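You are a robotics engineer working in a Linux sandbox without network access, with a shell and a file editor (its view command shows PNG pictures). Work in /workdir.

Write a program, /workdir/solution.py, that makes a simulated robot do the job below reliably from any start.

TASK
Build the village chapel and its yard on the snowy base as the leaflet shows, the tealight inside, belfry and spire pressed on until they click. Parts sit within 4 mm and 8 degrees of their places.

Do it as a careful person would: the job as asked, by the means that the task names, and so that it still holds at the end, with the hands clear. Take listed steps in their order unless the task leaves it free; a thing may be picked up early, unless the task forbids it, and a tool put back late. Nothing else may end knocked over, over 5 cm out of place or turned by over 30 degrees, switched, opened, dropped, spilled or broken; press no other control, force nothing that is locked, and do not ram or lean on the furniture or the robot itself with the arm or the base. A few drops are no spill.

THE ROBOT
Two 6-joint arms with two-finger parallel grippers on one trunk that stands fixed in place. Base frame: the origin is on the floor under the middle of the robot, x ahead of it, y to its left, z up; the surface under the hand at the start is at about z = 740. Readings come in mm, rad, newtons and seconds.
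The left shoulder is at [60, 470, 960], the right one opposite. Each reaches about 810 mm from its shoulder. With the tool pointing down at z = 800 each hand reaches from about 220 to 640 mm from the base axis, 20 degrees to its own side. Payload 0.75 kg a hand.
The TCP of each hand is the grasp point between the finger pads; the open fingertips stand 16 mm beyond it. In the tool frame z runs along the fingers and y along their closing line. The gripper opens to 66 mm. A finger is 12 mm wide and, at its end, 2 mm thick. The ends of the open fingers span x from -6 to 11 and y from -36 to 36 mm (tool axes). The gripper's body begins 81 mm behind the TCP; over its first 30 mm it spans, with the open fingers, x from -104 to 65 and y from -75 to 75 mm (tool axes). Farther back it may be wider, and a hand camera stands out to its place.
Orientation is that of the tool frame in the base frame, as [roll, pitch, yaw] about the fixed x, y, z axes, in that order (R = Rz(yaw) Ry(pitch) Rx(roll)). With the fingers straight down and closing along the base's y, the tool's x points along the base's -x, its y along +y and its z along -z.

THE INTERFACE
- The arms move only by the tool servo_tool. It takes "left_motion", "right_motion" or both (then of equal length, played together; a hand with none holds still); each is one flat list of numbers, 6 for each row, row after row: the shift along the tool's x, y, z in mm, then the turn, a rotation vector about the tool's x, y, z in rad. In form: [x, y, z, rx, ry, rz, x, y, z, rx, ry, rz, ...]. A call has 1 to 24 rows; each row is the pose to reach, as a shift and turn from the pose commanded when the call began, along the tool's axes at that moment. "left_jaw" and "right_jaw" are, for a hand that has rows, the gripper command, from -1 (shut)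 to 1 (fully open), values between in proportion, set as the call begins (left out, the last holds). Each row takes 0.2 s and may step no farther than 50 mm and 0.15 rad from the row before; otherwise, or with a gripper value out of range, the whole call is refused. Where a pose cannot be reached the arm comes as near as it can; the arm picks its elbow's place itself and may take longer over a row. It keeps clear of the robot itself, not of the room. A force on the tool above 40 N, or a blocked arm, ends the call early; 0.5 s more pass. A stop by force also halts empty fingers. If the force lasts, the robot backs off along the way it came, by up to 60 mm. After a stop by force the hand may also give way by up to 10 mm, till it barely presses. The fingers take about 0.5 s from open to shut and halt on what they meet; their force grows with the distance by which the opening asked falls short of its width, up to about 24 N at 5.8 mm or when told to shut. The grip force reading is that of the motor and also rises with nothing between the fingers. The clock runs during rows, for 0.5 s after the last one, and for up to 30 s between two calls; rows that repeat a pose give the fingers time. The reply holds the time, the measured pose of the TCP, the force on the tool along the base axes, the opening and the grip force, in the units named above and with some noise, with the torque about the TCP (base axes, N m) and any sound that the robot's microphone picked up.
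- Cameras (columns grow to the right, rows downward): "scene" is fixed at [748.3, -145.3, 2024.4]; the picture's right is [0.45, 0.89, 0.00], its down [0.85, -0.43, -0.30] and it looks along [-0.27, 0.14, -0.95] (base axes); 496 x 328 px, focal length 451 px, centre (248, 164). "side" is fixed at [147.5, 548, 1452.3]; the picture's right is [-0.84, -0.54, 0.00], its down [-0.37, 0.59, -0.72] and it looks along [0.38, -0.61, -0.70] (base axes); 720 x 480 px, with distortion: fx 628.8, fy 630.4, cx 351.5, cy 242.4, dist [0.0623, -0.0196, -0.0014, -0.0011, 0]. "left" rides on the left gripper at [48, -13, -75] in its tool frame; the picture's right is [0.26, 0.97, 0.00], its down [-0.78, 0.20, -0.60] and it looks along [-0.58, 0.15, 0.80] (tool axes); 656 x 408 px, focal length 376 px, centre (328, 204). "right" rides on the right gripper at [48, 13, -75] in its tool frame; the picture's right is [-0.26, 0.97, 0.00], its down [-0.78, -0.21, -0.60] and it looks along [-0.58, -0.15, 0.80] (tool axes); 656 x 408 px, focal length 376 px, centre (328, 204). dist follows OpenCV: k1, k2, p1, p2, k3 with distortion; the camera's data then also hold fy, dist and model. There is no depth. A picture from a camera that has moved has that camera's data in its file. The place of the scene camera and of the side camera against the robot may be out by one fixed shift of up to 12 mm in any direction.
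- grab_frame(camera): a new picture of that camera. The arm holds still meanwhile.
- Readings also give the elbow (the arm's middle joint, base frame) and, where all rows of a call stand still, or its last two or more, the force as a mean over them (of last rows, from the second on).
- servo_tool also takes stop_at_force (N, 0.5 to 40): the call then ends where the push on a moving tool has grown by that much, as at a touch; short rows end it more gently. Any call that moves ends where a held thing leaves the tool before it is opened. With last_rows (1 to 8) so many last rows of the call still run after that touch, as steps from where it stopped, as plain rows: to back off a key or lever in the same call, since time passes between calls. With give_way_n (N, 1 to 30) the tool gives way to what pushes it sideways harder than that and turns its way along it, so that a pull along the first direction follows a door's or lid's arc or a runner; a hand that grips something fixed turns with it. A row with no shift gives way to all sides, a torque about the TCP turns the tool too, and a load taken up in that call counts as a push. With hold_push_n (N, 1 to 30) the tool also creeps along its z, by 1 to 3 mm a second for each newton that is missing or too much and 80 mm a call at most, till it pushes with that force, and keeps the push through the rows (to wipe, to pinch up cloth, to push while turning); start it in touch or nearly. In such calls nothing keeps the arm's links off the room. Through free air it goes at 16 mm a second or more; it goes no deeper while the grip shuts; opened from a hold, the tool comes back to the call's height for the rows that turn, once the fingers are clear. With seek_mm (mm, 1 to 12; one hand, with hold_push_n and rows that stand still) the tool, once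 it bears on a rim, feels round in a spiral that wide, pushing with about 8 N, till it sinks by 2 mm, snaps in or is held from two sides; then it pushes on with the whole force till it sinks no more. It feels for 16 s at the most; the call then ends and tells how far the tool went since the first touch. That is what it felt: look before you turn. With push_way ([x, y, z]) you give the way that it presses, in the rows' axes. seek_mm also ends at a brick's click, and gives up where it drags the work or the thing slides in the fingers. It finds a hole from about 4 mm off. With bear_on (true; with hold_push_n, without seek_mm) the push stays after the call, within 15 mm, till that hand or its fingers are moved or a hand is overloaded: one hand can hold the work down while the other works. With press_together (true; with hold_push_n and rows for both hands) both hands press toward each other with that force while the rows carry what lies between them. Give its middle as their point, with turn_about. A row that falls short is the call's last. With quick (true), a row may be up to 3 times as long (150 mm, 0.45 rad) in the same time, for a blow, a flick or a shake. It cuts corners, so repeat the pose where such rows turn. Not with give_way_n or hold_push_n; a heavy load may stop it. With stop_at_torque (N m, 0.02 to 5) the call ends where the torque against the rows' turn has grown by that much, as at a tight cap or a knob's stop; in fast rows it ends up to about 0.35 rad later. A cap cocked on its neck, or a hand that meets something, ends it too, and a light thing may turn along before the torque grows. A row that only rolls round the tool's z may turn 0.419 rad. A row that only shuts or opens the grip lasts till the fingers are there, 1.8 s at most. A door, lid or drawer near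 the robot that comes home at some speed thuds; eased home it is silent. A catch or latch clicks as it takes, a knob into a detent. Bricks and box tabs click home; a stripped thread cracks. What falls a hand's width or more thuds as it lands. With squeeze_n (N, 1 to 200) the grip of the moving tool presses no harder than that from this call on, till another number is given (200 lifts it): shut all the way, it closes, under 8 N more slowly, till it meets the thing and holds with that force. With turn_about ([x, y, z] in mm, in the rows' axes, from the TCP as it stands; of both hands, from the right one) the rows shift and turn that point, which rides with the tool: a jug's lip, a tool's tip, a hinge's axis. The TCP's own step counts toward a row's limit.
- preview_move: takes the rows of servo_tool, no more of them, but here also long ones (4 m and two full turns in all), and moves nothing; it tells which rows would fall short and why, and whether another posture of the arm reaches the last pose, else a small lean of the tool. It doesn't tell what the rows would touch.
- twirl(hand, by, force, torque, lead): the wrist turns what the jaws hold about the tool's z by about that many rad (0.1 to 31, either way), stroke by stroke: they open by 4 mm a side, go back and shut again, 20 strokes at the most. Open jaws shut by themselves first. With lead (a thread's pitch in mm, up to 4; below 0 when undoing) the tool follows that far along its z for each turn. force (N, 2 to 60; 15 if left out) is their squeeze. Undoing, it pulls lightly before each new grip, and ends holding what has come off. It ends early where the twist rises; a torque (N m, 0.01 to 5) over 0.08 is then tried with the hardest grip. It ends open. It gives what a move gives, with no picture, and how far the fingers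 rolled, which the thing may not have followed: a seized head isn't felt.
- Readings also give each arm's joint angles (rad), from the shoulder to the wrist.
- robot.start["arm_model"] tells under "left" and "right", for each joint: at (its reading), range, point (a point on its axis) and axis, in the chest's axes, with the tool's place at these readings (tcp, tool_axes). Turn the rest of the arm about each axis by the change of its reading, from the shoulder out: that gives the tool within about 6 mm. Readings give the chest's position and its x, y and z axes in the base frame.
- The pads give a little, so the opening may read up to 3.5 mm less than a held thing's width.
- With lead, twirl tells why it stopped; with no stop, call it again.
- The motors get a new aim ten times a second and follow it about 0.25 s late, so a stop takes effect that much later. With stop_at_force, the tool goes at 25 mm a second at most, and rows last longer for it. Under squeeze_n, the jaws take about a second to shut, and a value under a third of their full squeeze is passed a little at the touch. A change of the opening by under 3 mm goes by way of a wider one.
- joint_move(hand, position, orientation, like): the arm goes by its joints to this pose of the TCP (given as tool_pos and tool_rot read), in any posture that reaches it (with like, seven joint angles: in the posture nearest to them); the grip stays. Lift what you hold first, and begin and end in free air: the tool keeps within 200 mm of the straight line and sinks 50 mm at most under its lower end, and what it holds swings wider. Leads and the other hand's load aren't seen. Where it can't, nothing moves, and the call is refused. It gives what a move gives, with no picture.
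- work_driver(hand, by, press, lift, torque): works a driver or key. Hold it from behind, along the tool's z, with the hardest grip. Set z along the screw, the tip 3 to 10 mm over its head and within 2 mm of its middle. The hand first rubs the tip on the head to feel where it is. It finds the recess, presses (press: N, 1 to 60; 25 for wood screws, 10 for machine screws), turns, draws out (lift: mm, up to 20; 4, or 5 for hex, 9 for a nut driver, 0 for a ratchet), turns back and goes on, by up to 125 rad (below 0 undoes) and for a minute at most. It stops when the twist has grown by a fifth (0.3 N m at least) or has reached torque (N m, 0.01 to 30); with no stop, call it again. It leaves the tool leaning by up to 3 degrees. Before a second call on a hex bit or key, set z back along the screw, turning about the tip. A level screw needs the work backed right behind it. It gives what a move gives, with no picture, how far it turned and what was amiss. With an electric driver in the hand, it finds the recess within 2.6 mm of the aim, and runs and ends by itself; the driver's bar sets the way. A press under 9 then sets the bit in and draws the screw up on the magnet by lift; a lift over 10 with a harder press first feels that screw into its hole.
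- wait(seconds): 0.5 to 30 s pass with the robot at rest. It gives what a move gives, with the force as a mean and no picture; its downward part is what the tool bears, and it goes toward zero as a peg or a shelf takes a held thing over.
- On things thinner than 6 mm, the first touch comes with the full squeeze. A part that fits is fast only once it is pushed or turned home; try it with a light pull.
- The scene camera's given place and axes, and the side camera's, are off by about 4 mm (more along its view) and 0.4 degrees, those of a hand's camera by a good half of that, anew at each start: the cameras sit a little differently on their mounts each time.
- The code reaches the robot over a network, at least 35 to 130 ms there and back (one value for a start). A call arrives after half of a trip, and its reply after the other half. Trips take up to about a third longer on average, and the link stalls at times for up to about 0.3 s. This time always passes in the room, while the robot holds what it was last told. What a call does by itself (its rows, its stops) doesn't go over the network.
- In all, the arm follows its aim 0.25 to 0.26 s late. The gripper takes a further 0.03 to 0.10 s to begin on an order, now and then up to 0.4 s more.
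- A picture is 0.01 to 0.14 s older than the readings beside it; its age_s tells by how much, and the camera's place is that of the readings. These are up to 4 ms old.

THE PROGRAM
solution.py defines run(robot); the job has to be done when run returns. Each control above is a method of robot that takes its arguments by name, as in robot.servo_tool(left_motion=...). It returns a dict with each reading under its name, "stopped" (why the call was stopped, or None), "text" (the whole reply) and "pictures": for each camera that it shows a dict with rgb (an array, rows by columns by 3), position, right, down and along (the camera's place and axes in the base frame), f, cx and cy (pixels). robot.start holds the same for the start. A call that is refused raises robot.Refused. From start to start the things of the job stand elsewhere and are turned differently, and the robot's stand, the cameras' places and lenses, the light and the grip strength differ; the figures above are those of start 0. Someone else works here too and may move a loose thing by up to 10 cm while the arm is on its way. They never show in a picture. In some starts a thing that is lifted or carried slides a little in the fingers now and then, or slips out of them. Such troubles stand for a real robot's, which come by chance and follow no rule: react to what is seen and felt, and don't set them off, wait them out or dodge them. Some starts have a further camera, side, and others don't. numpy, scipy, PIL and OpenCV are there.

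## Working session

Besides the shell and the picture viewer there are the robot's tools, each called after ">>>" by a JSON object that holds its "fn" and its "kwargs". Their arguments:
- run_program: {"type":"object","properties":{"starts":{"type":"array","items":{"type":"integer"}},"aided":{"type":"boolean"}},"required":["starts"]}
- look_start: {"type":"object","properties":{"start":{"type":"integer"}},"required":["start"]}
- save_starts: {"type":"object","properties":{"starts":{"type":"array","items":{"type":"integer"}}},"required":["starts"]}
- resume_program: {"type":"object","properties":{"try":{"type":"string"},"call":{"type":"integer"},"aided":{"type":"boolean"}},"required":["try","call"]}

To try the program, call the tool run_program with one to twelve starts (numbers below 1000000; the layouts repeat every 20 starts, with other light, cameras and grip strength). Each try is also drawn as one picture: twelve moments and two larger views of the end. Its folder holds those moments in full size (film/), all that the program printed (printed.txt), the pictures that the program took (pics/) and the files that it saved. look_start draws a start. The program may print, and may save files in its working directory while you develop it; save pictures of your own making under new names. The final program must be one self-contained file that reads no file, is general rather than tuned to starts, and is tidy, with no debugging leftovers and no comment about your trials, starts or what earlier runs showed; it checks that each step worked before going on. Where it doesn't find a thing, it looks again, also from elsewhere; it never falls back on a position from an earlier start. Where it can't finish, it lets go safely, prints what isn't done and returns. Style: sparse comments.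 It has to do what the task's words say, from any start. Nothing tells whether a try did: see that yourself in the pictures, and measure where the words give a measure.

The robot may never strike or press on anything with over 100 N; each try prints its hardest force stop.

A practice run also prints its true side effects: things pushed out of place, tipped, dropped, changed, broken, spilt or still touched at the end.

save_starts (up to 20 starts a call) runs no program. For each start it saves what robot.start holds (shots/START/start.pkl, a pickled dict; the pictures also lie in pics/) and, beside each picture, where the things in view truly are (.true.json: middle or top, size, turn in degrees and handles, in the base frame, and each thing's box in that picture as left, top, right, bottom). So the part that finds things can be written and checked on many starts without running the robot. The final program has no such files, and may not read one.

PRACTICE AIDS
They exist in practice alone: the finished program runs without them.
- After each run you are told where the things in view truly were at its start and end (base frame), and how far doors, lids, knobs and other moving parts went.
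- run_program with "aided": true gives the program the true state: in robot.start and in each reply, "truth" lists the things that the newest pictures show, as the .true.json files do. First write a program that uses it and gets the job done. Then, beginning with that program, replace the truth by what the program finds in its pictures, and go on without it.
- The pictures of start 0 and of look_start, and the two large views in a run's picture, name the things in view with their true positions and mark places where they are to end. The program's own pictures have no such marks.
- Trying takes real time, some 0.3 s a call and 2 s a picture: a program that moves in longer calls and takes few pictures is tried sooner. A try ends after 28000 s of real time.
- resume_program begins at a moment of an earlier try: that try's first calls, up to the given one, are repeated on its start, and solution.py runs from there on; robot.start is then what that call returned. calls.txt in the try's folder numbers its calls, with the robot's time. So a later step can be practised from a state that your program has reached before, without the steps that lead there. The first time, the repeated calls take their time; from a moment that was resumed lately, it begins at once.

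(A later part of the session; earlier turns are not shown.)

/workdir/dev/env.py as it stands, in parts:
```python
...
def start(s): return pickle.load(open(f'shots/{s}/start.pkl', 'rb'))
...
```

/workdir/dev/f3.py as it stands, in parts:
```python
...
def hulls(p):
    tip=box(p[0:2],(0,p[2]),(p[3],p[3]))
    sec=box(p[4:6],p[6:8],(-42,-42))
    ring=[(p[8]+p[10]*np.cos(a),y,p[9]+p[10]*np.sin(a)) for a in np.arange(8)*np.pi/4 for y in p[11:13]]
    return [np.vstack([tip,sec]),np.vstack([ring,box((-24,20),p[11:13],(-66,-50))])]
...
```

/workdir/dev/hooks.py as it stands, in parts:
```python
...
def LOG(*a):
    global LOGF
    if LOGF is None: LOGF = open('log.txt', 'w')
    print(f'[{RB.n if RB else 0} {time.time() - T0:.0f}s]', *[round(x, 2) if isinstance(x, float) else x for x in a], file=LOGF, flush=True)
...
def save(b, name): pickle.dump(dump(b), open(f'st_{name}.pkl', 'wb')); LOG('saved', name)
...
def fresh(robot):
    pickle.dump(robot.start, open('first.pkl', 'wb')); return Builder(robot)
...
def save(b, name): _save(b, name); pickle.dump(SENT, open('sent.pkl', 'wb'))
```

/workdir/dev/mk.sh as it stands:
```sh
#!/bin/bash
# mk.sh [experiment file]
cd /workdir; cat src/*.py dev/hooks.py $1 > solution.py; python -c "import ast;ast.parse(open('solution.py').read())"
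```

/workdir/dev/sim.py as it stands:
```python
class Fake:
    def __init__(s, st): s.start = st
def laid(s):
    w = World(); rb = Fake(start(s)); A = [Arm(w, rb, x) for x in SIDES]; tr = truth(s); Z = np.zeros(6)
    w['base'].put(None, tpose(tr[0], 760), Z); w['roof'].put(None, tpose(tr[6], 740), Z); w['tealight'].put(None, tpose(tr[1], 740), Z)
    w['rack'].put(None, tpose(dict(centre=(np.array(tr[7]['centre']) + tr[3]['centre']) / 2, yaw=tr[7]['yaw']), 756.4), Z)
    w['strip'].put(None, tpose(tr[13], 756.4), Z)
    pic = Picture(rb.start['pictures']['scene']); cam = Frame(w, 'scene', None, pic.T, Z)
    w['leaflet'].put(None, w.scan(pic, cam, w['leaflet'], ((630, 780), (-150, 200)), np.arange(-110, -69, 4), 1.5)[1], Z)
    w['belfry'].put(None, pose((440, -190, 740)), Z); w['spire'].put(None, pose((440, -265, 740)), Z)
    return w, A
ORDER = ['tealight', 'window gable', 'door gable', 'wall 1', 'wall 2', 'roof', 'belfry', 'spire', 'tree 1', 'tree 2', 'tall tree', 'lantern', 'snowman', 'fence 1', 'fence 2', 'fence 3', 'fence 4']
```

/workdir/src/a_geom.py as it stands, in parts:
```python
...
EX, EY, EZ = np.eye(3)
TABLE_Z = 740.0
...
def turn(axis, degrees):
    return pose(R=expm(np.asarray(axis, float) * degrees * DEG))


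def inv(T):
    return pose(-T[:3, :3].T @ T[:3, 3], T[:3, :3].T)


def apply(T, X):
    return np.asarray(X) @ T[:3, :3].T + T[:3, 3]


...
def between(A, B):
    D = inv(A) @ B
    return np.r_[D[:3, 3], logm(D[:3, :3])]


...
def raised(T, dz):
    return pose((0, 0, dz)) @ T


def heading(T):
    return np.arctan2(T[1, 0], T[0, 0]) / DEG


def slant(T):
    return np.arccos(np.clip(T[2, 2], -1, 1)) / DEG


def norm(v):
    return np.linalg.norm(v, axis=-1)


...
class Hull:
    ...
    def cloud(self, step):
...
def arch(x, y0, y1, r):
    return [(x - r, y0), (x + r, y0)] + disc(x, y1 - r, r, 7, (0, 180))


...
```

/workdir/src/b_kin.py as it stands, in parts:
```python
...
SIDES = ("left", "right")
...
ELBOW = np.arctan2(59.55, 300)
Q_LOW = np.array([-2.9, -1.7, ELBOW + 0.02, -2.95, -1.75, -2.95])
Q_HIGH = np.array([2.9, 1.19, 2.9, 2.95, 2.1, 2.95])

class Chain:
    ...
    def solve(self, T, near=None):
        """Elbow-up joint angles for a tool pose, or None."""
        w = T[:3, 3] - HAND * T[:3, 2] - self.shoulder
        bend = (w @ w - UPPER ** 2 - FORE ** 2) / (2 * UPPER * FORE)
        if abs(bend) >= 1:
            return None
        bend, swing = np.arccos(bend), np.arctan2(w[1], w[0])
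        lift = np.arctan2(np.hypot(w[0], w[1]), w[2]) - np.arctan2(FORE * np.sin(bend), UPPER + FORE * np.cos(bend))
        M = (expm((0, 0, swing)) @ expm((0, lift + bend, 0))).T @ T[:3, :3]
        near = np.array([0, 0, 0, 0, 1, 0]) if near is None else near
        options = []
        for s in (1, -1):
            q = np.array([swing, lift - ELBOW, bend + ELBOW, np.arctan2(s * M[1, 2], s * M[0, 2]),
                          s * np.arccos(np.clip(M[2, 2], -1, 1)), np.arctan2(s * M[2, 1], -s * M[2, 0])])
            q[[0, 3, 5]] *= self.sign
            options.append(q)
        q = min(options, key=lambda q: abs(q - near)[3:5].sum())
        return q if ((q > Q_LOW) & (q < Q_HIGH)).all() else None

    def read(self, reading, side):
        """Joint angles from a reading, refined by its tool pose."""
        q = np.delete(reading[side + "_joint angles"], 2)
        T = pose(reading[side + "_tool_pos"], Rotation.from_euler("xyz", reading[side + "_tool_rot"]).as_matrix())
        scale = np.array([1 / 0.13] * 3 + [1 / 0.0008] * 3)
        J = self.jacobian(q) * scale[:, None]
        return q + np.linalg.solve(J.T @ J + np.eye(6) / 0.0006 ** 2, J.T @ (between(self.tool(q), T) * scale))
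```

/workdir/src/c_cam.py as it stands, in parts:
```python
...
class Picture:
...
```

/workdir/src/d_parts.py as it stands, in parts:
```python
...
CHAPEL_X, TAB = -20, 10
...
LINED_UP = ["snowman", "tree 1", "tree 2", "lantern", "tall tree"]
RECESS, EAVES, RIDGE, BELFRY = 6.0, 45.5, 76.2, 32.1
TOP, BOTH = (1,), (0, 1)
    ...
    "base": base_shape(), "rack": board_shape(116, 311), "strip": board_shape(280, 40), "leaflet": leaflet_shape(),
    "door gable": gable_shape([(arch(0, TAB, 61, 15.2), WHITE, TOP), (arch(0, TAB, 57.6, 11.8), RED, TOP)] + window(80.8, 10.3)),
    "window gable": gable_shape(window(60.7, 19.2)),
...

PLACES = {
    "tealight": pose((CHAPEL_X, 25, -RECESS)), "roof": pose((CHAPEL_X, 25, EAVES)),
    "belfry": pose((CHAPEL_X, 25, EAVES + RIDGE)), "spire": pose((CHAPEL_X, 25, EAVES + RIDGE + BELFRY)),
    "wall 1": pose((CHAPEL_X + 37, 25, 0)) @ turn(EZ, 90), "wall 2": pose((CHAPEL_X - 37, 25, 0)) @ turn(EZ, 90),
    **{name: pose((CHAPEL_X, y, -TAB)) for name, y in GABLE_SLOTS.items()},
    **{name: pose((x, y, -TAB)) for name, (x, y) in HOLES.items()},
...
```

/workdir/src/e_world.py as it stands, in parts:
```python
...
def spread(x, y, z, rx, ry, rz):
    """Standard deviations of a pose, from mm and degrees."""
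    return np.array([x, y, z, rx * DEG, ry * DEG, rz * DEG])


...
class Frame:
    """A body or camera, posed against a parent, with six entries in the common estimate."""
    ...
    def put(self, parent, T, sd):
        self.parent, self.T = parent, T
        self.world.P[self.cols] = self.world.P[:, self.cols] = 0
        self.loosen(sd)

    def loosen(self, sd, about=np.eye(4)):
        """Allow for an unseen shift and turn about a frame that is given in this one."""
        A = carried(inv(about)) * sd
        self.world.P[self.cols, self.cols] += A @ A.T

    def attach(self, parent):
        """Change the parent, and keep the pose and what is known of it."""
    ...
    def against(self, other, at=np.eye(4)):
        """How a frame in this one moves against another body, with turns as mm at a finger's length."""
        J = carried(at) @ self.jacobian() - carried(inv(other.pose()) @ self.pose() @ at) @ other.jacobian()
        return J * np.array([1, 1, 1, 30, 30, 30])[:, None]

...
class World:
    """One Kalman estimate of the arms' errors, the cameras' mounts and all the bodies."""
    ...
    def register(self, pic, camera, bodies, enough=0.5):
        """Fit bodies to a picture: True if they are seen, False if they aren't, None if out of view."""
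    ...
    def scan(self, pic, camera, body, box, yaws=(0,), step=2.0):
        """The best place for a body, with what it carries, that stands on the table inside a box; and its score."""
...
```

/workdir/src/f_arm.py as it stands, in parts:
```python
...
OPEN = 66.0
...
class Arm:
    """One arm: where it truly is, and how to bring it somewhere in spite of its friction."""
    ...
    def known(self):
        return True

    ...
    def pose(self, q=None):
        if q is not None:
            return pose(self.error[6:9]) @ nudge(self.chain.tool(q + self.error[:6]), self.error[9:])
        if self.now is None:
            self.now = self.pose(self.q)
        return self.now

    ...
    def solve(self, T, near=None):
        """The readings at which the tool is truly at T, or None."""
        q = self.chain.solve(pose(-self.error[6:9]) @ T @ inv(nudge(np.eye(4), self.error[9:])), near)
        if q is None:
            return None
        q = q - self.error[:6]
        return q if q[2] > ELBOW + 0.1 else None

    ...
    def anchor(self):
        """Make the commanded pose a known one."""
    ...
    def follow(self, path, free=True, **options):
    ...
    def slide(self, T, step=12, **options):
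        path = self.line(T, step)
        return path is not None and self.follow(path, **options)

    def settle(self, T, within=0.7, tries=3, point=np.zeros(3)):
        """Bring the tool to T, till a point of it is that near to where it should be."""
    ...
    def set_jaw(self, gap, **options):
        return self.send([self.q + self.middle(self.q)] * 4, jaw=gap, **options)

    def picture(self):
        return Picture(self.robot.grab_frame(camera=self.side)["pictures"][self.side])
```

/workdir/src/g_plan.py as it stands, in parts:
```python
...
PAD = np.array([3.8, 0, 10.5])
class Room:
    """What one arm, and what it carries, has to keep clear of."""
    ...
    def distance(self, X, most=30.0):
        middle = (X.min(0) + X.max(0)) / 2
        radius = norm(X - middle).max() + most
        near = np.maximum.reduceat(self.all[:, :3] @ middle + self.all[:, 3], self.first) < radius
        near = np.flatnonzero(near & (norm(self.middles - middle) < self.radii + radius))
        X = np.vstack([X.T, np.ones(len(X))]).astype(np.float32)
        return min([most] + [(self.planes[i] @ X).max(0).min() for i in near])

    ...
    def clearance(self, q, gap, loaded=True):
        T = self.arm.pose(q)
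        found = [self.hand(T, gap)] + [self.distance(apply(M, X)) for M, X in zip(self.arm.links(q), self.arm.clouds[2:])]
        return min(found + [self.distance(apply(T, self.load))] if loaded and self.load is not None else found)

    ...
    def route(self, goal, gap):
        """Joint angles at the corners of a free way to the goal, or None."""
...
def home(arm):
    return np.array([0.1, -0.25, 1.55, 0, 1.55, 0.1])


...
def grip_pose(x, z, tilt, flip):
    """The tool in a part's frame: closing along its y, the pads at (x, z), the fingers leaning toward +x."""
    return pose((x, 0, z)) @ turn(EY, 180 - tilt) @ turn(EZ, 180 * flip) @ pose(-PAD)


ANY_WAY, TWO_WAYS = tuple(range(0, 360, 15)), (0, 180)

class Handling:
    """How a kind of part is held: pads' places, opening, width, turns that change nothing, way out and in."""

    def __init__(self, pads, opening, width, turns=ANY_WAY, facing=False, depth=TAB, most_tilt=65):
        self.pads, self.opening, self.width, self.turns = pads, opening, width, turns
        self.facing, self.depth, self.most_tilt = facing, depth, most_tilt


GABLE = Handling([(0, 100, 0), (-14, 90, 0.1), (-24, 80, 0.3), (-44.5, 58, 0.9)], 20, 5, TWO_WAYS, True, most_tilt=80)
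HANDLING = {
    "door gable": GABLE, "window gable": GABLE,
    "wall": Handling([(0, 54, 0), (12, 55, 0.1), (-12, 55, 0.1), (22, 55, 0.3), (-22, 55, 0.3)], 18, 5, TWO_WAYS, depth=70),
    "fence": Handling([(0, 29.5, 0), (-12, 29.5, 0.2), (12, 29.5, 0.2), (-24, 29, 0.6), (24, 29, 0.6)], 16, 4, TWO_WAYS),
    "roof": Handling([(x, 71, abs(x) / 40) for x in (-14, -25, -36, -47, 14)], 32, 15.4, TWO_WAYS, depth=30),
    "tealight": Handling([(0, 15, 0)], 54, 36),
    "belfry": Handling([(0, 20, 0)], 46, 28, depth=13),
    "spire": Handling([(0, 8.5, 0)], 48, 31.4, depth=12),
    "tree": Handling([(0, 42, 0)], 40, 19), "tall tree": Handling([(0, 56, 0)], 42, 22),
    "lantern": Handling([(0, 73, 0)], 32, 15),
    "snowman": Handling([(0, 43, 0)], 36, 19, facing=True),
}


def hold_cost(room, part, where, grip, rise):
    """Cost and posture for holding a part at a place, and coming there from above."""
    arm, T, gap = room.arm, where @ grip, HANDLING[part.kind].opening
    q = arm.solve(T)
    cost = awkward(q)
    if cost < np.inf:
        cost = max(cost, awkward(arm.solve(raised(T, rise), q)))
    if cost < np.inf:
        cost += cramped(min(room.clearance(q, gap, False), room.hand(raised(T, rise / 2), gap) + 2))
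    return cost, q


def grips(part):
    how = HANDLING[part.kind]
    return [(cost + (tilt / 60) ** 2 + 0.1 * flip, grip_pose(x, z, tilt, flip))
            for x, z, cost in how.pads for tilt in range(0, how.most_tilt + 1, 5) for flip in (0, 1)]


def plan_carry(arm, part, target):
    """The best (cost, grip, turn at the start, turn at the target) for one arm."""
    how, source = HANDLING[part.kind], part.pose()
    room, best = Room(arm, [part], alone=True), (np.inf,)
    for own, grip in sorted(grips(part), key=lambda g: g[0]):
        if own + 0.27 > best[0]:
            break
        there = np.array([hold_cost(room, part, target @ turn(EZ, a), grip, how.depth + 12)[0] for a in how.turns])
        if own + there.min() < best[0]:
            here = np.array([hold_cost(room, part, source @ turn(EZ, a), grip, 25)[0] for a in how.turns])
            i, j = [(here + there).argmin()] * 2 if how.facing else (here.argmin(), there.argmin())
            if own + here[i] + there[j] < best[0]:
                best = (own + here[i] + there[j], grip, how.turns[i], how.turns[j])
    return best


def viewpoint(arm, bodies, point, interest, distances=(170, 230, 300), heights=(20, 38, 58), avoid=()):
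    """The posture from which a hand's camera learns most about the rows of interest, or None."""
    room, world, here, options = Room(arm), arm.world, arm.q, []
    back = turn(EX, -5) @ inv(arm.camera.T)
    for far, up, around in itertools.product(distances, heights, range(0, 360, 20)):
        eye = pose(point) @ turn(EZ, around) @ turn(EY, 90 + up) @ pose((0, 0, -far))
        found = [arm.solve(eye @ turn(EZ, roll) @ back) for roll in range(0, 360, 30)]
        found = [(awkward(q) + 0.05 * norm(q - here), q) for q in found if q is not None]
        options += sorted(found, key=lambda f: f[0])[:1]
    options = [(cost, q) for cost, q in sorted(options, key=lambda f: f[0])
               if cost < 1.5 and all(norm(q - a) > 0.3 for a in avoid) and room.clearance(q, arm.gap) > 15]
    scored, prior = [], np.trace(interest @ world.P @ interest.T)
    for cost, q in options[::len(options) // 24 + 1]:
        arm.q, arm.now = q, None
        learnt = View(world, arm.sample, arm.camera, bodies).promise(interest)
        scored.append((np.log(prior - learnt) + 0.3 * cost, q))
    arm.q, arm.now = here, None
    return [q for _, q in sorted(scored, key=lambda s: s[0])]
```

```bash
cd /workdir; python - <<'EOF'
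p='src/b_kin.py'; s=open(p).read()
s=s.replace("Q_LOW = np.array([-2.9, -1.7, ELBOW + 0.02, -2.95, -1.75, -2.95])","Q_LOW = np.array([-2.9, -1.7, ELBOW + 0.12, -2.95, -1.75, -2.95])").replace("[2.9, 1.19, 2.9","[2.9, 1.195, 2.9")
s=s.replace('''        q = min(options, key=lambda q: abs(q - near)[3:5].sum())
        return q if ((q > Q_LOW) & (q < Q_HIGH)).all() else None
''','''        return min(options, key=lambda q: abs(q - near)[3:5].sum())
''')
open(p,'w').write(s)
p='src/f_arm.py'; s=open(p).read()
s=s.replace("return q if q[2] > ELBOW + 0.1 else None","return q if ((q > Q_LOW) & (q < Q_HIGH)).all() else None")
open(p,'w').write(s)
p='src/g_plan.py'; s=open(p).read()
s=s.replace("(22, 55, 0.3), (-22, 55, 0.3)], 18, 5, TWO_WAYS, depth=70)","(22, 54, 0.2), (-22, 54, 0.2), (-49, 54, 0.9)], 16, 5, TWO_WAYS, depth=70, most_tilt=75)")
open(p,'w').write(s)
p='src/d_parts.py'; s=open(p).read()
s=s.replace("RECESS, EAVES, RIDGE, BELFRY = 6.0,","RECESS, EAVES, RIDGE, BELFRY = 11.0,")
open(p,'w').write(s)
EOF
cat > /tmp/b.py <<'EOF'
exec(open('dev/env.py').read()); exec(open('dev/sim.py').read())
for s in range(20):
    out=[]
    for shift in (0,15,30,42):
        w,A=laid(s) if shift==0 else (w,A)
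        if shift==0: B0=w['base'].T; P0={n:(w[n].parent,w[n].T) for n in ORDER}
        for a in A: a.caution=0
        for n in ORDER: w[n].parent,w[n].T=P0[n]
        w['base'].T=pose((-shift,shift*0.2,0))@B0; r=[]
        for n in ['tealight','door gable','window gable','wall 1','wall 2']:
            if n not in('tealight','door gable'):
                best=plan_carry(A[0],w[n],w['base'].pose()@PLACES[n])
                r.append('   --      ' if best[0]==np.inf else '%.1f x%+3.0f t%2.0f'%(best[0],apply(best[1],PAD)[0],180-slant(best[1])))
            w[n].parent,w[n].T=w['base'],PLACES[n]
        out.append(' '.join(r))
    print(s,B0[:2,3],round(heading(B0)),' | '.join(out))
EOF
time python /tmp/b.py
```

```text
0 [546.  -9.] -91    --       3.0 x-49 t45 2.3 x-49 t20 | 2.1 x-44 t55 2.9 x-49 t40 2.2 x-49 t15 | 1.2 x-14 t50 2.8 x-49 t35 2.0 x+22 t25 | 1.0 x-14 t45 2.7 x-49 t30 1.2 x+22 t25
1 [502. -30.] -84 0.8 x-14 t40    --       2.2 x-49 t15 | 0.7 x-14 t35 3.2 x-49 t50 1.6 x+22 t25 | 0.6 x +0 t35 3.0 x-49 t40 1.1 x+22 t25 | 0.5 x +0 t30 2.9 x-49 t35 1.1 x+22 t25
2 [489. -20.] -101    --       2.6 x-49 t25 1.5 x+22 t25 | 1.3 x-14 t55 2.5 x-49 t25 1.1 x+22 t25 | 1.0 x-14 t45 2.4 x-49 t15 1.1 x+22 t25 | 0.8 x +0 t40 2.3 x-49 t15 1.0 x+12 t15
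3 [541. -18.] -93    --       3.0 x-49 t45 2.3 x-49 t20 |    --       2.9 x-49 t40 2.2 x-49 t15 | 1.3 x-14 t55 2.8 x-49 t35 2.2 x-49 t15 | 1.1 x-14 t50 2.7 x-49 t30 1.3 x+22 t25
4 [490. -18.] -84 0.7 x-14 t35 3.0 x-49 t45 1.3 x+22 t25 | 0.6 x +0 t30 2.9 x-49 t40 1.1 x+22 t25 | 0.5 x +0 t25 2.7 x-49 t30 1.0 x+12 t15 | 0.5 x +0 t25 2.6 x-49 t25 0.8 x +0 t 5
5 [486. -22.] -100    --       2.6 x-49 t25 1.5 x+22 t25 | 1.2 x-14 t50 2.5 x-49 t25 1.1 x+22 t25 | 0.9 x-14 t40 2.5 x-49 t20 1.1 x+22 t25 | 0.7 x-14 t35 2.3 x-49 t15 1.0 x+12 t15
6 [542. -28.] -85 1.6 x-24 t55    --       2.5 x-49 t25 | 1.2 x-14 t50    --       2.3 x-49 t20 | 0.9 x-14 t45 3.3 x-49 t55 2.2 x-49 t15 | 0.8 x-14 t40 3.1 x-49 t45 2.0 x+22 t25
7 [532. -24.] -92    --       3.1 x-49 t45 2.3 x-49 t20 | 1.9 x-44 t50 3.0 x-49 t40 2.2 x-49 t15 | 1.1 x-14 t50 2.8 x-49 t35 2.2 x-49 t15 | 0.9 x-14 t45 2.7 x-49 t30 1.3 x+22 t25
8 [474. -25.] -86 0.7 x +0 t35 2.9 x-49 t40 1.2 x+22 t25 | 0.5 x +0 t30 2.8 x-49 t35 1.1 x+22 t25 | 0.5 x +0 t25 2.6 x-49 t30 0.9 x+12 t10 | 0.4 x +0 t20 2.5 x-49 t25 0.7 x +0 t 5
9 [493. -25.] -81 0.7 x +0 t35    --       1.8 x+22 t25 | 0.6 x +0 t30 3.2 x-49 t50 1.2 x+22 t25 | 0.5 x +0 t25 3.0 x-49 t40 1.1 x+22 t25 | 0.5 x +0 t25 2.8 x-49 t35 0.9 x+12 t10
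10 [504. -12.] -92 1.1 x-14 t50 2.8 x-49 t35 1.7 x+22 t25 | 0.9 x-14 t40 2.6 x-49 t30 1.1 x+22 t25 | 0.7 x-14 t35 2.5 x-49 t25 1.1 x+22 t25 | 0.6 x +0 t35 2.5 x-49 t20 1.0 x+12 t15
11 [478.  -6.] -91 0.7 x-14 t35 2.6 x-49 t25 1.1 x+22 t25 | 0.6 x +0 t30 2.5 x-49 t20 1.0 x+12 t15 | 0.5 x +0 t25 2.4 x-49 t15 0.8 x +0 t 5 | 0.5 x +0 t20 2.2 x+22 t25 0.7 x +0 t 5
12 [484. -24.] -100    --       2.6 x-49 t30 1.5 x+22 t25 | 1.2 x-14 t50 2.5 x-49 t25 1.1 x+22 t25 | 0.9 x-14 t40 2.5 x-49 t20 1.1 x+22 t25 | 0.7 x-14 t35 2.3 x-49 t15 1.0 x+12 t15
13 [500. -11.] -95 1.3 x-14 t55 2.6 x-49 t30 1.5 x+22 t25 | 1.0 x-14 t45 2.5 x-49 t25 1.1 x+22 t25 | 1.0 x-14 t40 2.5 x-49 t20 1.1 x+22 t25 | 1.0 x-14 t40 2.4 x-49 t15 1.0 x+12 t10
14 [545.  -8.] -94    --       2.9 x-49 t40 2.3 x-49 t20 |    --       2.8 x-49 t35 2.2 x-49 t15 | 1.5 x-14 t60 2.7 x-49 t30 1.9 x+22 t25 | 1.1 x-14 t50 2.6 x-49 t30 1.2 x+22 t25
15 [479. -35.] -91 0.9 x-14 t40 2.9 x-49 t40 1.7 x+22 t25 | 0.7 x +0 t40 2.8 x-49 t35 1.2 x+22 t25 | 0.6 x +0 t35 2.6 x-49 t30 1.1 x+22 t25 | 0.5 x +0 t30 2.5 x-49 t25 1.0 x+12 t10
16 [474. -24.] -94 0.9 x-14 t40 2.6 x-49 t30 1.2 x+22 t25 | 0.7 x-14 t35 2.5 x-49 t25 1.1 x+22 t25 | 0.6 x +0 t35 2.5 x-49 t20 1.0 x+12 t15 | 0.5 x +0 t30 2.4 x-49 t15 0.8 x +0 t 5
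17 [520. -24.] -85 1.1 x-14 t45    --       2.3 x-49 t20 | 0.9 x-14 t40 3.2 x-49 t50 2.2 x-49 t15 | 0.7 x-14 t35 3.0 x-49 t45 1.3 x+22 t25 | 0.6 x +0 t35 2.9 x-49 t40 1.1 x+22 t25
18 [534. -34.] -94    --       3.1 x-49 t50 2.4 x-49 t25 |    --       3.0 x-49 t45 2.3 x-49 t20 | 2.1 x-44 t50 2.9 x-49 t40 2.2 x-49 t15 | 1.2 x-14 t50 2.8 x-49 t35 2.1 x+22 t25
19 [524. -17.] -90 1.4 x-14 t60 3.0 x-49 t45 2.2 x-49 t15 | 1.1 x-14 t50 2.9 x-49 t40 2.2 x-49 t15 | 0.9 x-14 t40 2.8 x-49 t35 1.2 x+22 t25 | 0.7 x-14 t35 2.6 x-49 t30 1.1 x+22 t25
real	0m33.868s
user	0m31.676s
sys	0m0.495s
```

View /workdir/runs/011_start1/film.png

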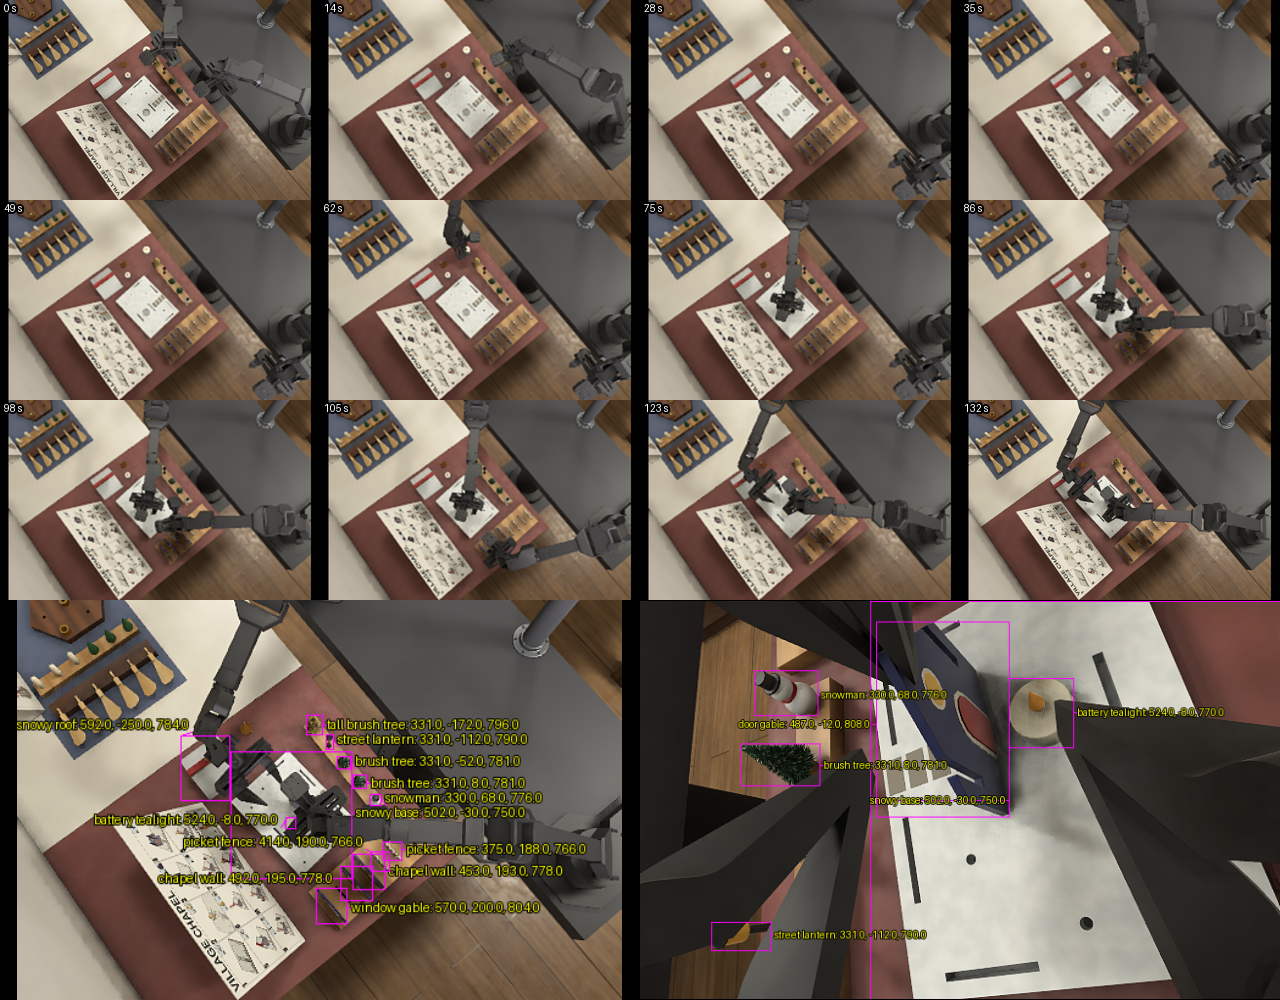

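```bash
cd /workdir; python -c "
import json; d=json.load(open('shots/1/pics/000_scene.true.json')); print({k:v for k,v in d.items() if k!='things'}); print(d['things'][0]); print(d['things'][2])"
```

```text
{'time_s': 0.0}
{'name': 'snowy base', 'centre': [502.0, -30.0, 750.0], 'size': [254.0, 194.0, 20.0], 'yaw': -84.0, 'tilt': 0, 'foot_top_z': [740.0, 760.0], 'box': [176, 124, 280, 228]}
{'name': 'door gable', 'centre': [531.0, 197.0, 804.0], 'size': [100.0, 8.0, 115.0], 'yaw': -86.0, 'tilt': 0, 'foot_top_z': [746.0, 862.0], 'box': [255, 227, 280, 255]}
```

```bash
cd /workdir; python - <<'EOF'
p='src/d_parts.py'; s=open(p).read()
s=s.replace("(arch(0, TAB, 61, 15.2), WHITE, TOP), (arch(0, TAB, 57.6, 11.8), RED, TOP)","(arch(0, TAB, 61, 15.2), WHITE, BOTH), (arch(0, TAB, 57.6, 11.8), RED, BOTH)")
s=s.replace('''    "belfry": pose((CHAPEL_X, 25, EAVES + RIDGE)), "spire": pose((CHAPEL_X, 25, EAVES + RIDGE + BELFRY)),
''','''    "belfry": pose((0, 0, RIDGE)), "spire": pose((0, 0, BELFRY)),
''')
s=s.replace("PLACES = {","SUPPORTS = {\"belfry\": \"roof\", \"spire\": \"belfry\"}\nPLACES = {  # on the base, or on the part's support")
open(p,'w').write(s)
p='src/g_plan.py'; s=open(p).read()
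a=s.index("class Handling"); b=s.index("def hold_cost")
s=s[:a]+'''class Handling:
    """How a kind of part is held and set in.

    pads: places (x, z, cost) for the fingers; turns: those that change nothing in the part's shape;
    levels: heights over its seat at which it may catch; rise: the height from which it must come straight down.
    """

    def __init__(self, pads, opening, width, turns=ANY_WAY, facing=False, levels=(TAB,), rise=None, most_tilt=65):
        self.pads, self.opening, self.width, self.turns = pads, opening, width, turns
        self.facing, self.levels, self.most_tilt = facing, levels, most_tilt
        self.rise = levels[0] if rise is None else rise


GABLE = Handling([(0, 97, 0), (-14, 87, 0.1), (-24, 77, 0.3), (-44.5, 56, 0.9)], 20, 5, TWO_WAYS, True, (8.6,), most_tilt=80)
HANDLING = {
    "base": Handling([(CHAPEL_X, -0.5, 0)], 18.2, 16, TWO_WAYS),
    "door gable": GABLE, "window gable": GABLE,
    "wall": Handling([(0, 52, 0), (12, 53, 0.1), (-12, 53, 0.1), (22, 54, 0.2), (-22, 54, 0.2), (-49, 52, 0.9)], 16, 5,
                     TWO_WAYS, levels=(68, 38.7, 32.6), rise=72, most_tilt=75),
    "fence": Handling([(0, 29.5, 0), (-12, 29.5, 0.2), (12, 29.5, 0.2), (-24, 29, 0.6), (24, 29, 0.6)], 16, 4, TWO_WAYS),
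    "roof": Handling([(x, 72, abs(x) / 40) for x in (-14, -25, -36, -47, 14)], 32, 15.4, TWO_WAYS, levels=(), rise=60),
    "tealight": Handling([(0, 19, 0)], 54, 36, levels=(RECESS,)),
    "belfry": Handling([(0, 20, 0)], 46, 28, levels=(12.5,)),
    "spire": Handling([(0, 10, 0)], 48, 31.4),
    "tree": Handling([(0, 42, 0)], 40, 19), "tall tree": Handling([(0, 56, 0)], 42, 22),
    "lantern": Handling([(0, 73, 0)], 32, 15),
    "snowman": Handling([(0, 43, 0)], 36, 19, facing=True),
}


'''+s[b:]
s=s.replace("how.depth + 12","how.rise + 12")
s=s.replace('''    return [(cost + (tilt / 60) ** 2 + 0.1 * flip, grip_pose(x, z, tilt, flip))
''','''    across = turn(EZ, 90 * (part.kind == "roof"))
    return [(cost + (tilt / 60) ** 2 + 0.1 * flip, across @ grip_pose(x, z, tilt, flip))
''')
s=s.replace("def viewpoint(arm, bodies, point, interest, distances=(170, 230, 300), heights=(20, 38, 58), avoid=()):\n    \"\"\"The posture from which a hand's camera learns most about the rows of interest, or None.\"\"\"",
"def viewpoints(arm, bodies, point, interest=None, distances=(170, 230, 300), heights=(20, 38, 58), avoid=()):\n    \"\"\"Postures that aim a hand's camera at a point; first those where it learns most about the rows of interest.\"\"\"")
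s=s.replace("    scored, prior = [], np.trace","    if interest is None:\n        return [q for _, q in options]\n    scored, prior = [], np.trace")
open(p,'w').write(s)
EOF
grep -n "roof" src/g_plan.py src/d_parts.py | cut -c1-170
cat > src/h_task.py <<'EOF'


# ---------------------------------------------------------------- the job

AREAS = {  # where to search first, and among which headings
    "base": (((380, 620), (-150, 120)), np.arange(-114, -65, 4)),
    "rack": (((360, 560), (90, 290)), np.arange(-110, -69, 4)),
    "strip": (((240, 450), (-160, 80)), np.arange(-118, -61, 4)),
    "roof": (((380, 680), (-320, -120)), np.arange(-120, -59, 7.5)),
    "leaflet": (((630, 780), (-150, 200)), np.arange(-110, -69, 4))}
LOOSE = ("tealight", "belfry", "spire")
STEPS = ["tealight", "door gable", "window gable", "wall 1", "wall 2", "roof", "belfry", "spire", "tree 1", "tree 2",
         "tall tree", "lantern", "snowman", "fence 1", "fence 2", "fence 3", "fence 4"]


class Stuck(Exception):
    pass


class Builder:
    def __init__(self, robot):
        self.robot, self.world = robot, World()
        self.left, self.right = self.arms = [Arm(self.world, robot, side) for side in SIDES]
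        self.scene = Frame(self.world, "scene", None, Picture(robot.start["pictures"]["scene"]).T, spread(5, 5, 7, 0.4, 0.4, 0.4))
        self.base = self.world["base"]

    # moving and looking

    def go(self, arm, q, gap=None):
        """Take an arm to a posture along a free way."""
        if q is None:
            return False
        for _ in range(3):
            room = Room(arm)
            early = gap is not None and (gap < arm.gap or room.clearance(arm.q, gap) > 10)
            way = room.route(q, max(gap, arm.gap) if early else arm.gap)
            if way is None:
                return False
            path = []
            for a, b in zip(way, way[1:]):
                far = norm(arm.pose(a)[:3, 3] - arm.pose(b)[:3, 3]) + 1
                path += [a + (b - a) * s for s in (min(15 / far, 0.3), max(1 - 30 / far, 0.5), max(1 - 10 / far, 0.8), 1)]
            if arm.follow(path, jaw=gap if early else None) and norm(arm.pose()[:3, 3] - arm.pose(q)[:3, 3]) < 16:
                return gap is None or early or arm.set_jaw(gap)
            arm.anchor()
        return False

    def withdraw(self, arm):
        if norm(arm.q - home(arm)) > 0.2 and not self.go(arm, home(arm), OPEN):
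            raise Stuck(f"the {arm.side} arm has no free way back")

    def look(self, arm, bodies, enough=0.45):
        return self.world.register(arm.picture(), arm.camera, bodies, enough)

    def study(self, arm, bodies, point, interest, **options):
        """Look at some bodies from where it tells most."""
        for q in viewpoints(arm, bodies, point, interest, **options)[:3]:
            if self.go(arm, q):
                return self.look(arm, bodies)
        return None

    def overview(self, arm, x, y):
        """Take a picture of a part of the table from above."""
        for q in viewpoints(arm, [], np.array([x, y, TABLE_Z]), distances=(330,), heights=(75, 85))[:3]:
            if self.go(arm, q, OPEN):
                return arm.picture()

    # finding things

    def survey(self):
        world = self.world
        for arm in self.arms:
            world.register(arm.sample, arm.camera, arm.fingers)
            arm.anchor()
            arm.follow([home(arm)])
        pic = Picture(self.robot.grab_frame(camera="scene")["pictures"]["scene"])
        for name, (box, yaws) in AREAS.items():
            score, T = world.scan(pic, self.scene, world[name], box, yaws, 1.5)
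            world[name].put(None, T, spread(8, 8, 0.2, 0.05, 0.05, 3))
        for name in AREAS:
            world.register(pic, self.scene, [world[name]], 0.3)
        for arm, board in ((self.left, "rack"), (self.right, "strip")):
            interest = np.eye(len(world.P))[arm.cols][:9] * np.r_[np.full(6, 300), 1, 1, 1][:, None]
            bodies = [self.base, world[board], world["roof"]]
            for far in (380, 300, 260, 220):
                if self.study(arm, bodies, self.base.pose()[:3, 3], interest, distances=(far,), heights=(40, 60, 80)):
                    arm.caution /= 2
            self.withdraw(arm)
            arm.caution = 0

    def find_loose(self):
        arm = self.right
        for x, y in ((380, -215), (500, -215)):
            missing = [self.world[name] for name in LOOSE if not self.world[name].known()]
            pic = missing and self.overview(arm, x, y)
            for part in missing:
                score, T = self.world.scan(pic, arm.camera, part, ((x - 130, x + 130), (y - 120, y + 120)))
                part.put(None, T, spread(4, 4, 0.2, 0.1, 0.1, 0))
                if score < 0.1 or not self.world.register(pic, arm.camera, [part], 0.55):
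                    part.put(None, None, np.zeros(6))

    # bringing the base within reach

    def effort(self, shift):
        """How hard the far plates would be to set, were the base shifted by so much."""
        plates = [self.world[name] for name in STEPS[1:5]]
        kept, costs = [(b, b.parent, b.T) for b in plates + [self.base]], []
        self.base.T = pose(shift) @ self.base.T
        for part in plates:
            costs.append(plan_carry(self.left, part, self.target(part))[0])
            part.parent, part.T = self.base, PLACES[part.name]
        for body, parent, T in kept:
            body.parent, body.T = parent, T
        return max(np.array(costs) - [1.6, 1.6, 3.2, 2.7])

    def draw_base(self):
        """Slide the base a little nearer if its far slots are out of reach."""
        base, way = self.base, np.array([-0.98, 0.2, 0])
        room, rim = Room(self.left, [base], alone=True), apply(base.pose(), base.hulls[0].cloud(8))
        rim[:, 2] = TABLE_Z + 16
        far = 0
        for more in (12, 22, 32, 41):
            if self.effort((far - 6) * way) < 0 or room.distance(rim + more * way) < 10:
                break
            far = more
        if not far:
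            return
        target = pose(far * way) @ base.pose()
        cost, grip, angle, _, arm = min(((*plan_carry(a, base, target), a) for a in self.arms), key=lambda p: p[0])
        grip = pose((CHAPEL_X, -1.1, 0)) @ turn(EZ, angle) @ pose((-CHAPEL_X, 0, 0)) @ grip
        self.withdraw(arm.other())
        if self.grasp(arm, base, grip):
            before = arm.pose()
            arm.slide(pose(far * way) @ before, step=4, free=False)
            base.T = pose((*(arm.pose() - before)[:2, 3], 0)) @ base.T
        arm.set_jaw(HANDLING["base"].opening)
        arm.slide(raised(arm.pose(), 40), free=False)
        base.loosen(spread(2, 2, 0, 0, 0, 1.5))
        self.study(arm, [base], base.pose()[:3, 3], base.against(arm), distances=(260,))

    # one part

    def support(self, part):
        return self.world[SUPPORTS.get(part.name, "base")]

    def target(self, part, angle=0):
        return self.support(part).pose() @ PLACES[part.name] @ turn(EZ, angle)

    def offset(self, part, angle=0):
        return between(self.target(part, angle), part.pose())

    def grasp(self, arm, part, grip):
        """Close a hand on a part, the tool at this pose in its frame; False if it isn't there."""
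        how = HANDLING[part.kind]
        near = [part] + [part.parent] * (part.parent is not None)
        if not self.go(arm, arm.solve(raised(part.pose() @ grip, 35)), how.opening):
            raise Stuck(f"no free way to the {part.kind}")
        if self.look(arm, near) is False:
            return False
        arm.slide(raised(part.pose() @ grip, 12))
        arm.settle(raised(part.pose() @ grip, 9), 1.5, 2)
        arm.slide(part.pose() @ grip, free=False)
        self.look(arm, [part])
        arm.settle(part.pose() @ grip, 1.6, 2)
        arm.set_jaw(0)
        return arm.gap > max(1.8, how.width - 8)

    def lift(self, arm, part):
        part.attach(arm)
        part.loosen(spread(0.6, 1.2, 0.6, 1.2, 1.2, 1.2), inv(part.T) @ pose(PAD))
        arm.slide(raised(arm.pose(), 14), step=5, free=False)
        arm.slide(raised(arm.pose(), 22))

    def watch(self, arm, part, shake=1.0, own=True):
        """Measure a held part against its place, with the other hand's camera and perhaps its own."""
        part.loosen(spread(0.25, 0.1, 0.25, 0.5, 0.7, 0.25) * shake, inv(part.T) @ pose(PAD))
        bodies = list(dict.fromkeys([part, self.support(part), self.base]))
        seen = self.look(arm.other(), bodies)
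        return (own and self.look(arm, bodies)) or seen

    def set_in(self, arm, part, angle):
        """Lower a held part into its place, in short pecks wherever it may catch."""
        how = HANDLING[part.kind]

        def lower(heights, free=False):
            path = [arm.solve(raised(self.target(part, angle), dz) @ inv(part.T), arm.q) for dz in heights]
            if any(q is None for q in path):
                raise Stuck(f"the place of the {part.kind} is out of reach")
            arm.follow(path, free)
            return self.offset(part, angle)

        def down_to(dz):
            now = self.offset(part, angle)[2]
            return np.linspace(now, dz, int(abs(now - dz) / 5) + 2)[1:]

        for level in how.levels:
            if self.offset(part, angle)[2] < level - 1:
                continue
            lower(down_to(level + 6), level == how.levels[0])
            self.watch(arm, part)
            for peck in range(30):
                d = lower([level + 7] * 2 * bool(peck) + [level + 2.5], level == how.levels[0])
                if peck % 3 == 2:
                    self.base.loosen(spread(0.4, 0.4, 0, 0, 0, 0.15))
                    self.watch(arm, part)
                LOG("peck", peck, d * [1, 1, 1, 57, 57, 57])
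                if lower([level, level - 3])[2] < level - 0.8:
                    self.watch(arm, part, own=False)
                    if self.offset(part, angle)[2] < level - 0.8:
                        break
            else:
                return False
        for beyond in (2.5, 5, 8):
            d = lower(down_to(-beyond))
            LOG("seat", d * [1, 1, 1, 57, 57, 57], arm.force)
            if d[2] < 0.8 and part.name not in SUPPORTS:
                break
        if part.name in SUPPORTS:
            for beyond in (12, 16, 20, 25):
                d = lower([-beyond])
                LOG("press", d * [1, 1, 1, 57, 57, 57], arm.force, arm.reply["text"].splitlines()[-4:])
        return True

    def let_go(self, arm, part):
        arm.set_jaw(HANDLING[part.kind].opening)
        part.attach(self.support(part))
        part.loosen(spread(0.7, 0.7, 1.5, 1, 1, 1))
        arm.slide(raised(arm.pose(), 30), step=8)

    def carry(self, part):
        how, support = HANDLING[part.kind], self.support(part)
        plans = [(*plan_carry(arm, part, self.target(part)), arm) for arm in self.arms]
        cost, *plan, arm = min(plans, key=lambda p: p[0])
        if cost == np.inf:
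            raise Stuck(f"no way to hold the {part.kind}")
        grip, angle, other = turn(EZ, plan[1]) @ plan[0], plan[2] - plan[1], arm.other()
        LOG("PLAN", part.name, arm.side, cost, plan[1:], apply(plan[0], PAD), 180 - slant(plan[0]))
        self.withdraw(other)
        near = [part] + [part.parent] * (part.parent is not None)
        self.go(arm, arm.q, OPEN) if arm.gap < 50 else None
        self.study(arm, near, apply(part.pose(), (0, 0, 25)), part.against(arm))
        if not self.grasp(arm, part, grip):
            raise Stuck(f"the {part.kind} wasn't grasped")
        self.lift(arm, part)
        if not self.go(arm, arm.solve(raised(self.target(part, angle), how.rise + 25) @ inv(part.T))):
            raise Stuck(f"no free way to the place of the {part.kind}")
        part.loosen(spread(1.5, 0.3, 1.5, 1, 2.5, 0.5), inv(part.T) @ pose(PAD))
        self.base.loosen(spread(0.5, 0.5, 0, 0, 0, 0.2))
        self.look(arm, list(dict.fromkeys([part, support, self.base])))
        arm.slide(raised(self.target(part, angle), how.rise + 10) @ inv(part.T))
        self.study(other, list(dict.fromkeys([part, support, self.base])), apply(self.target(part), (0, 0, how.rise + 15)), part.against(support))
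        if not self.set_in(arm, part, angle):
            raise Stuck(f"the {part.kind} doesn't go in")
        self.let_go(arm, part)
        self.look(other, list(dict.fromkeys([part, support, self.base])))
        self.look(arm, list(dict.fromkeys([part, support, self.base])))
        LOG("PLACED", part.name, self.offset(part, angle) * [1, 1, 1, 57, 57, 57])
        self.withdraw(other)


def run(robot):
    builder = Builder(robot)
    builder.survey()
EOF
cat > dev/x1.py <<'EOF'
def dev(robot):
    b = fresh(robot); b.survey(); b.find_loose(); save(b, 'found')
    b.draw_base(); save(b, 'drawn')
    for name in STEPS:
        b.carry(b.world[name]); save(b, name.replace(' ', '_'))
EOF
dev/mk.sh dev/x1.py
```

```text
src/g_plan.py:137:    "roof": Handling([(x, 72, abs(x) / 40) for x in (-14, -25, -36, -47, 14)], 32, 15.4, TWO_WAYS, levels=(), rise=60),
src/g_plan.py:161:    across = turn(EZ, 90 * (part.kind == "roof"))
src/d_parts.py:66:def roof_shape():
src/d_parts.py:91:    "wall": wall_shape(), "fence": fence_shape(), "roof": roof_shape(),
src/d_parts.py:133:SUPPORTS = {"belfry": "roof", "spire": "belfry"}
src/d_parts.py:135:    "tealight": pose((CHAPEL_X, 25, -RECESS)), "roof": pose((CHAPEL_X, 25, EAVES)),
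```

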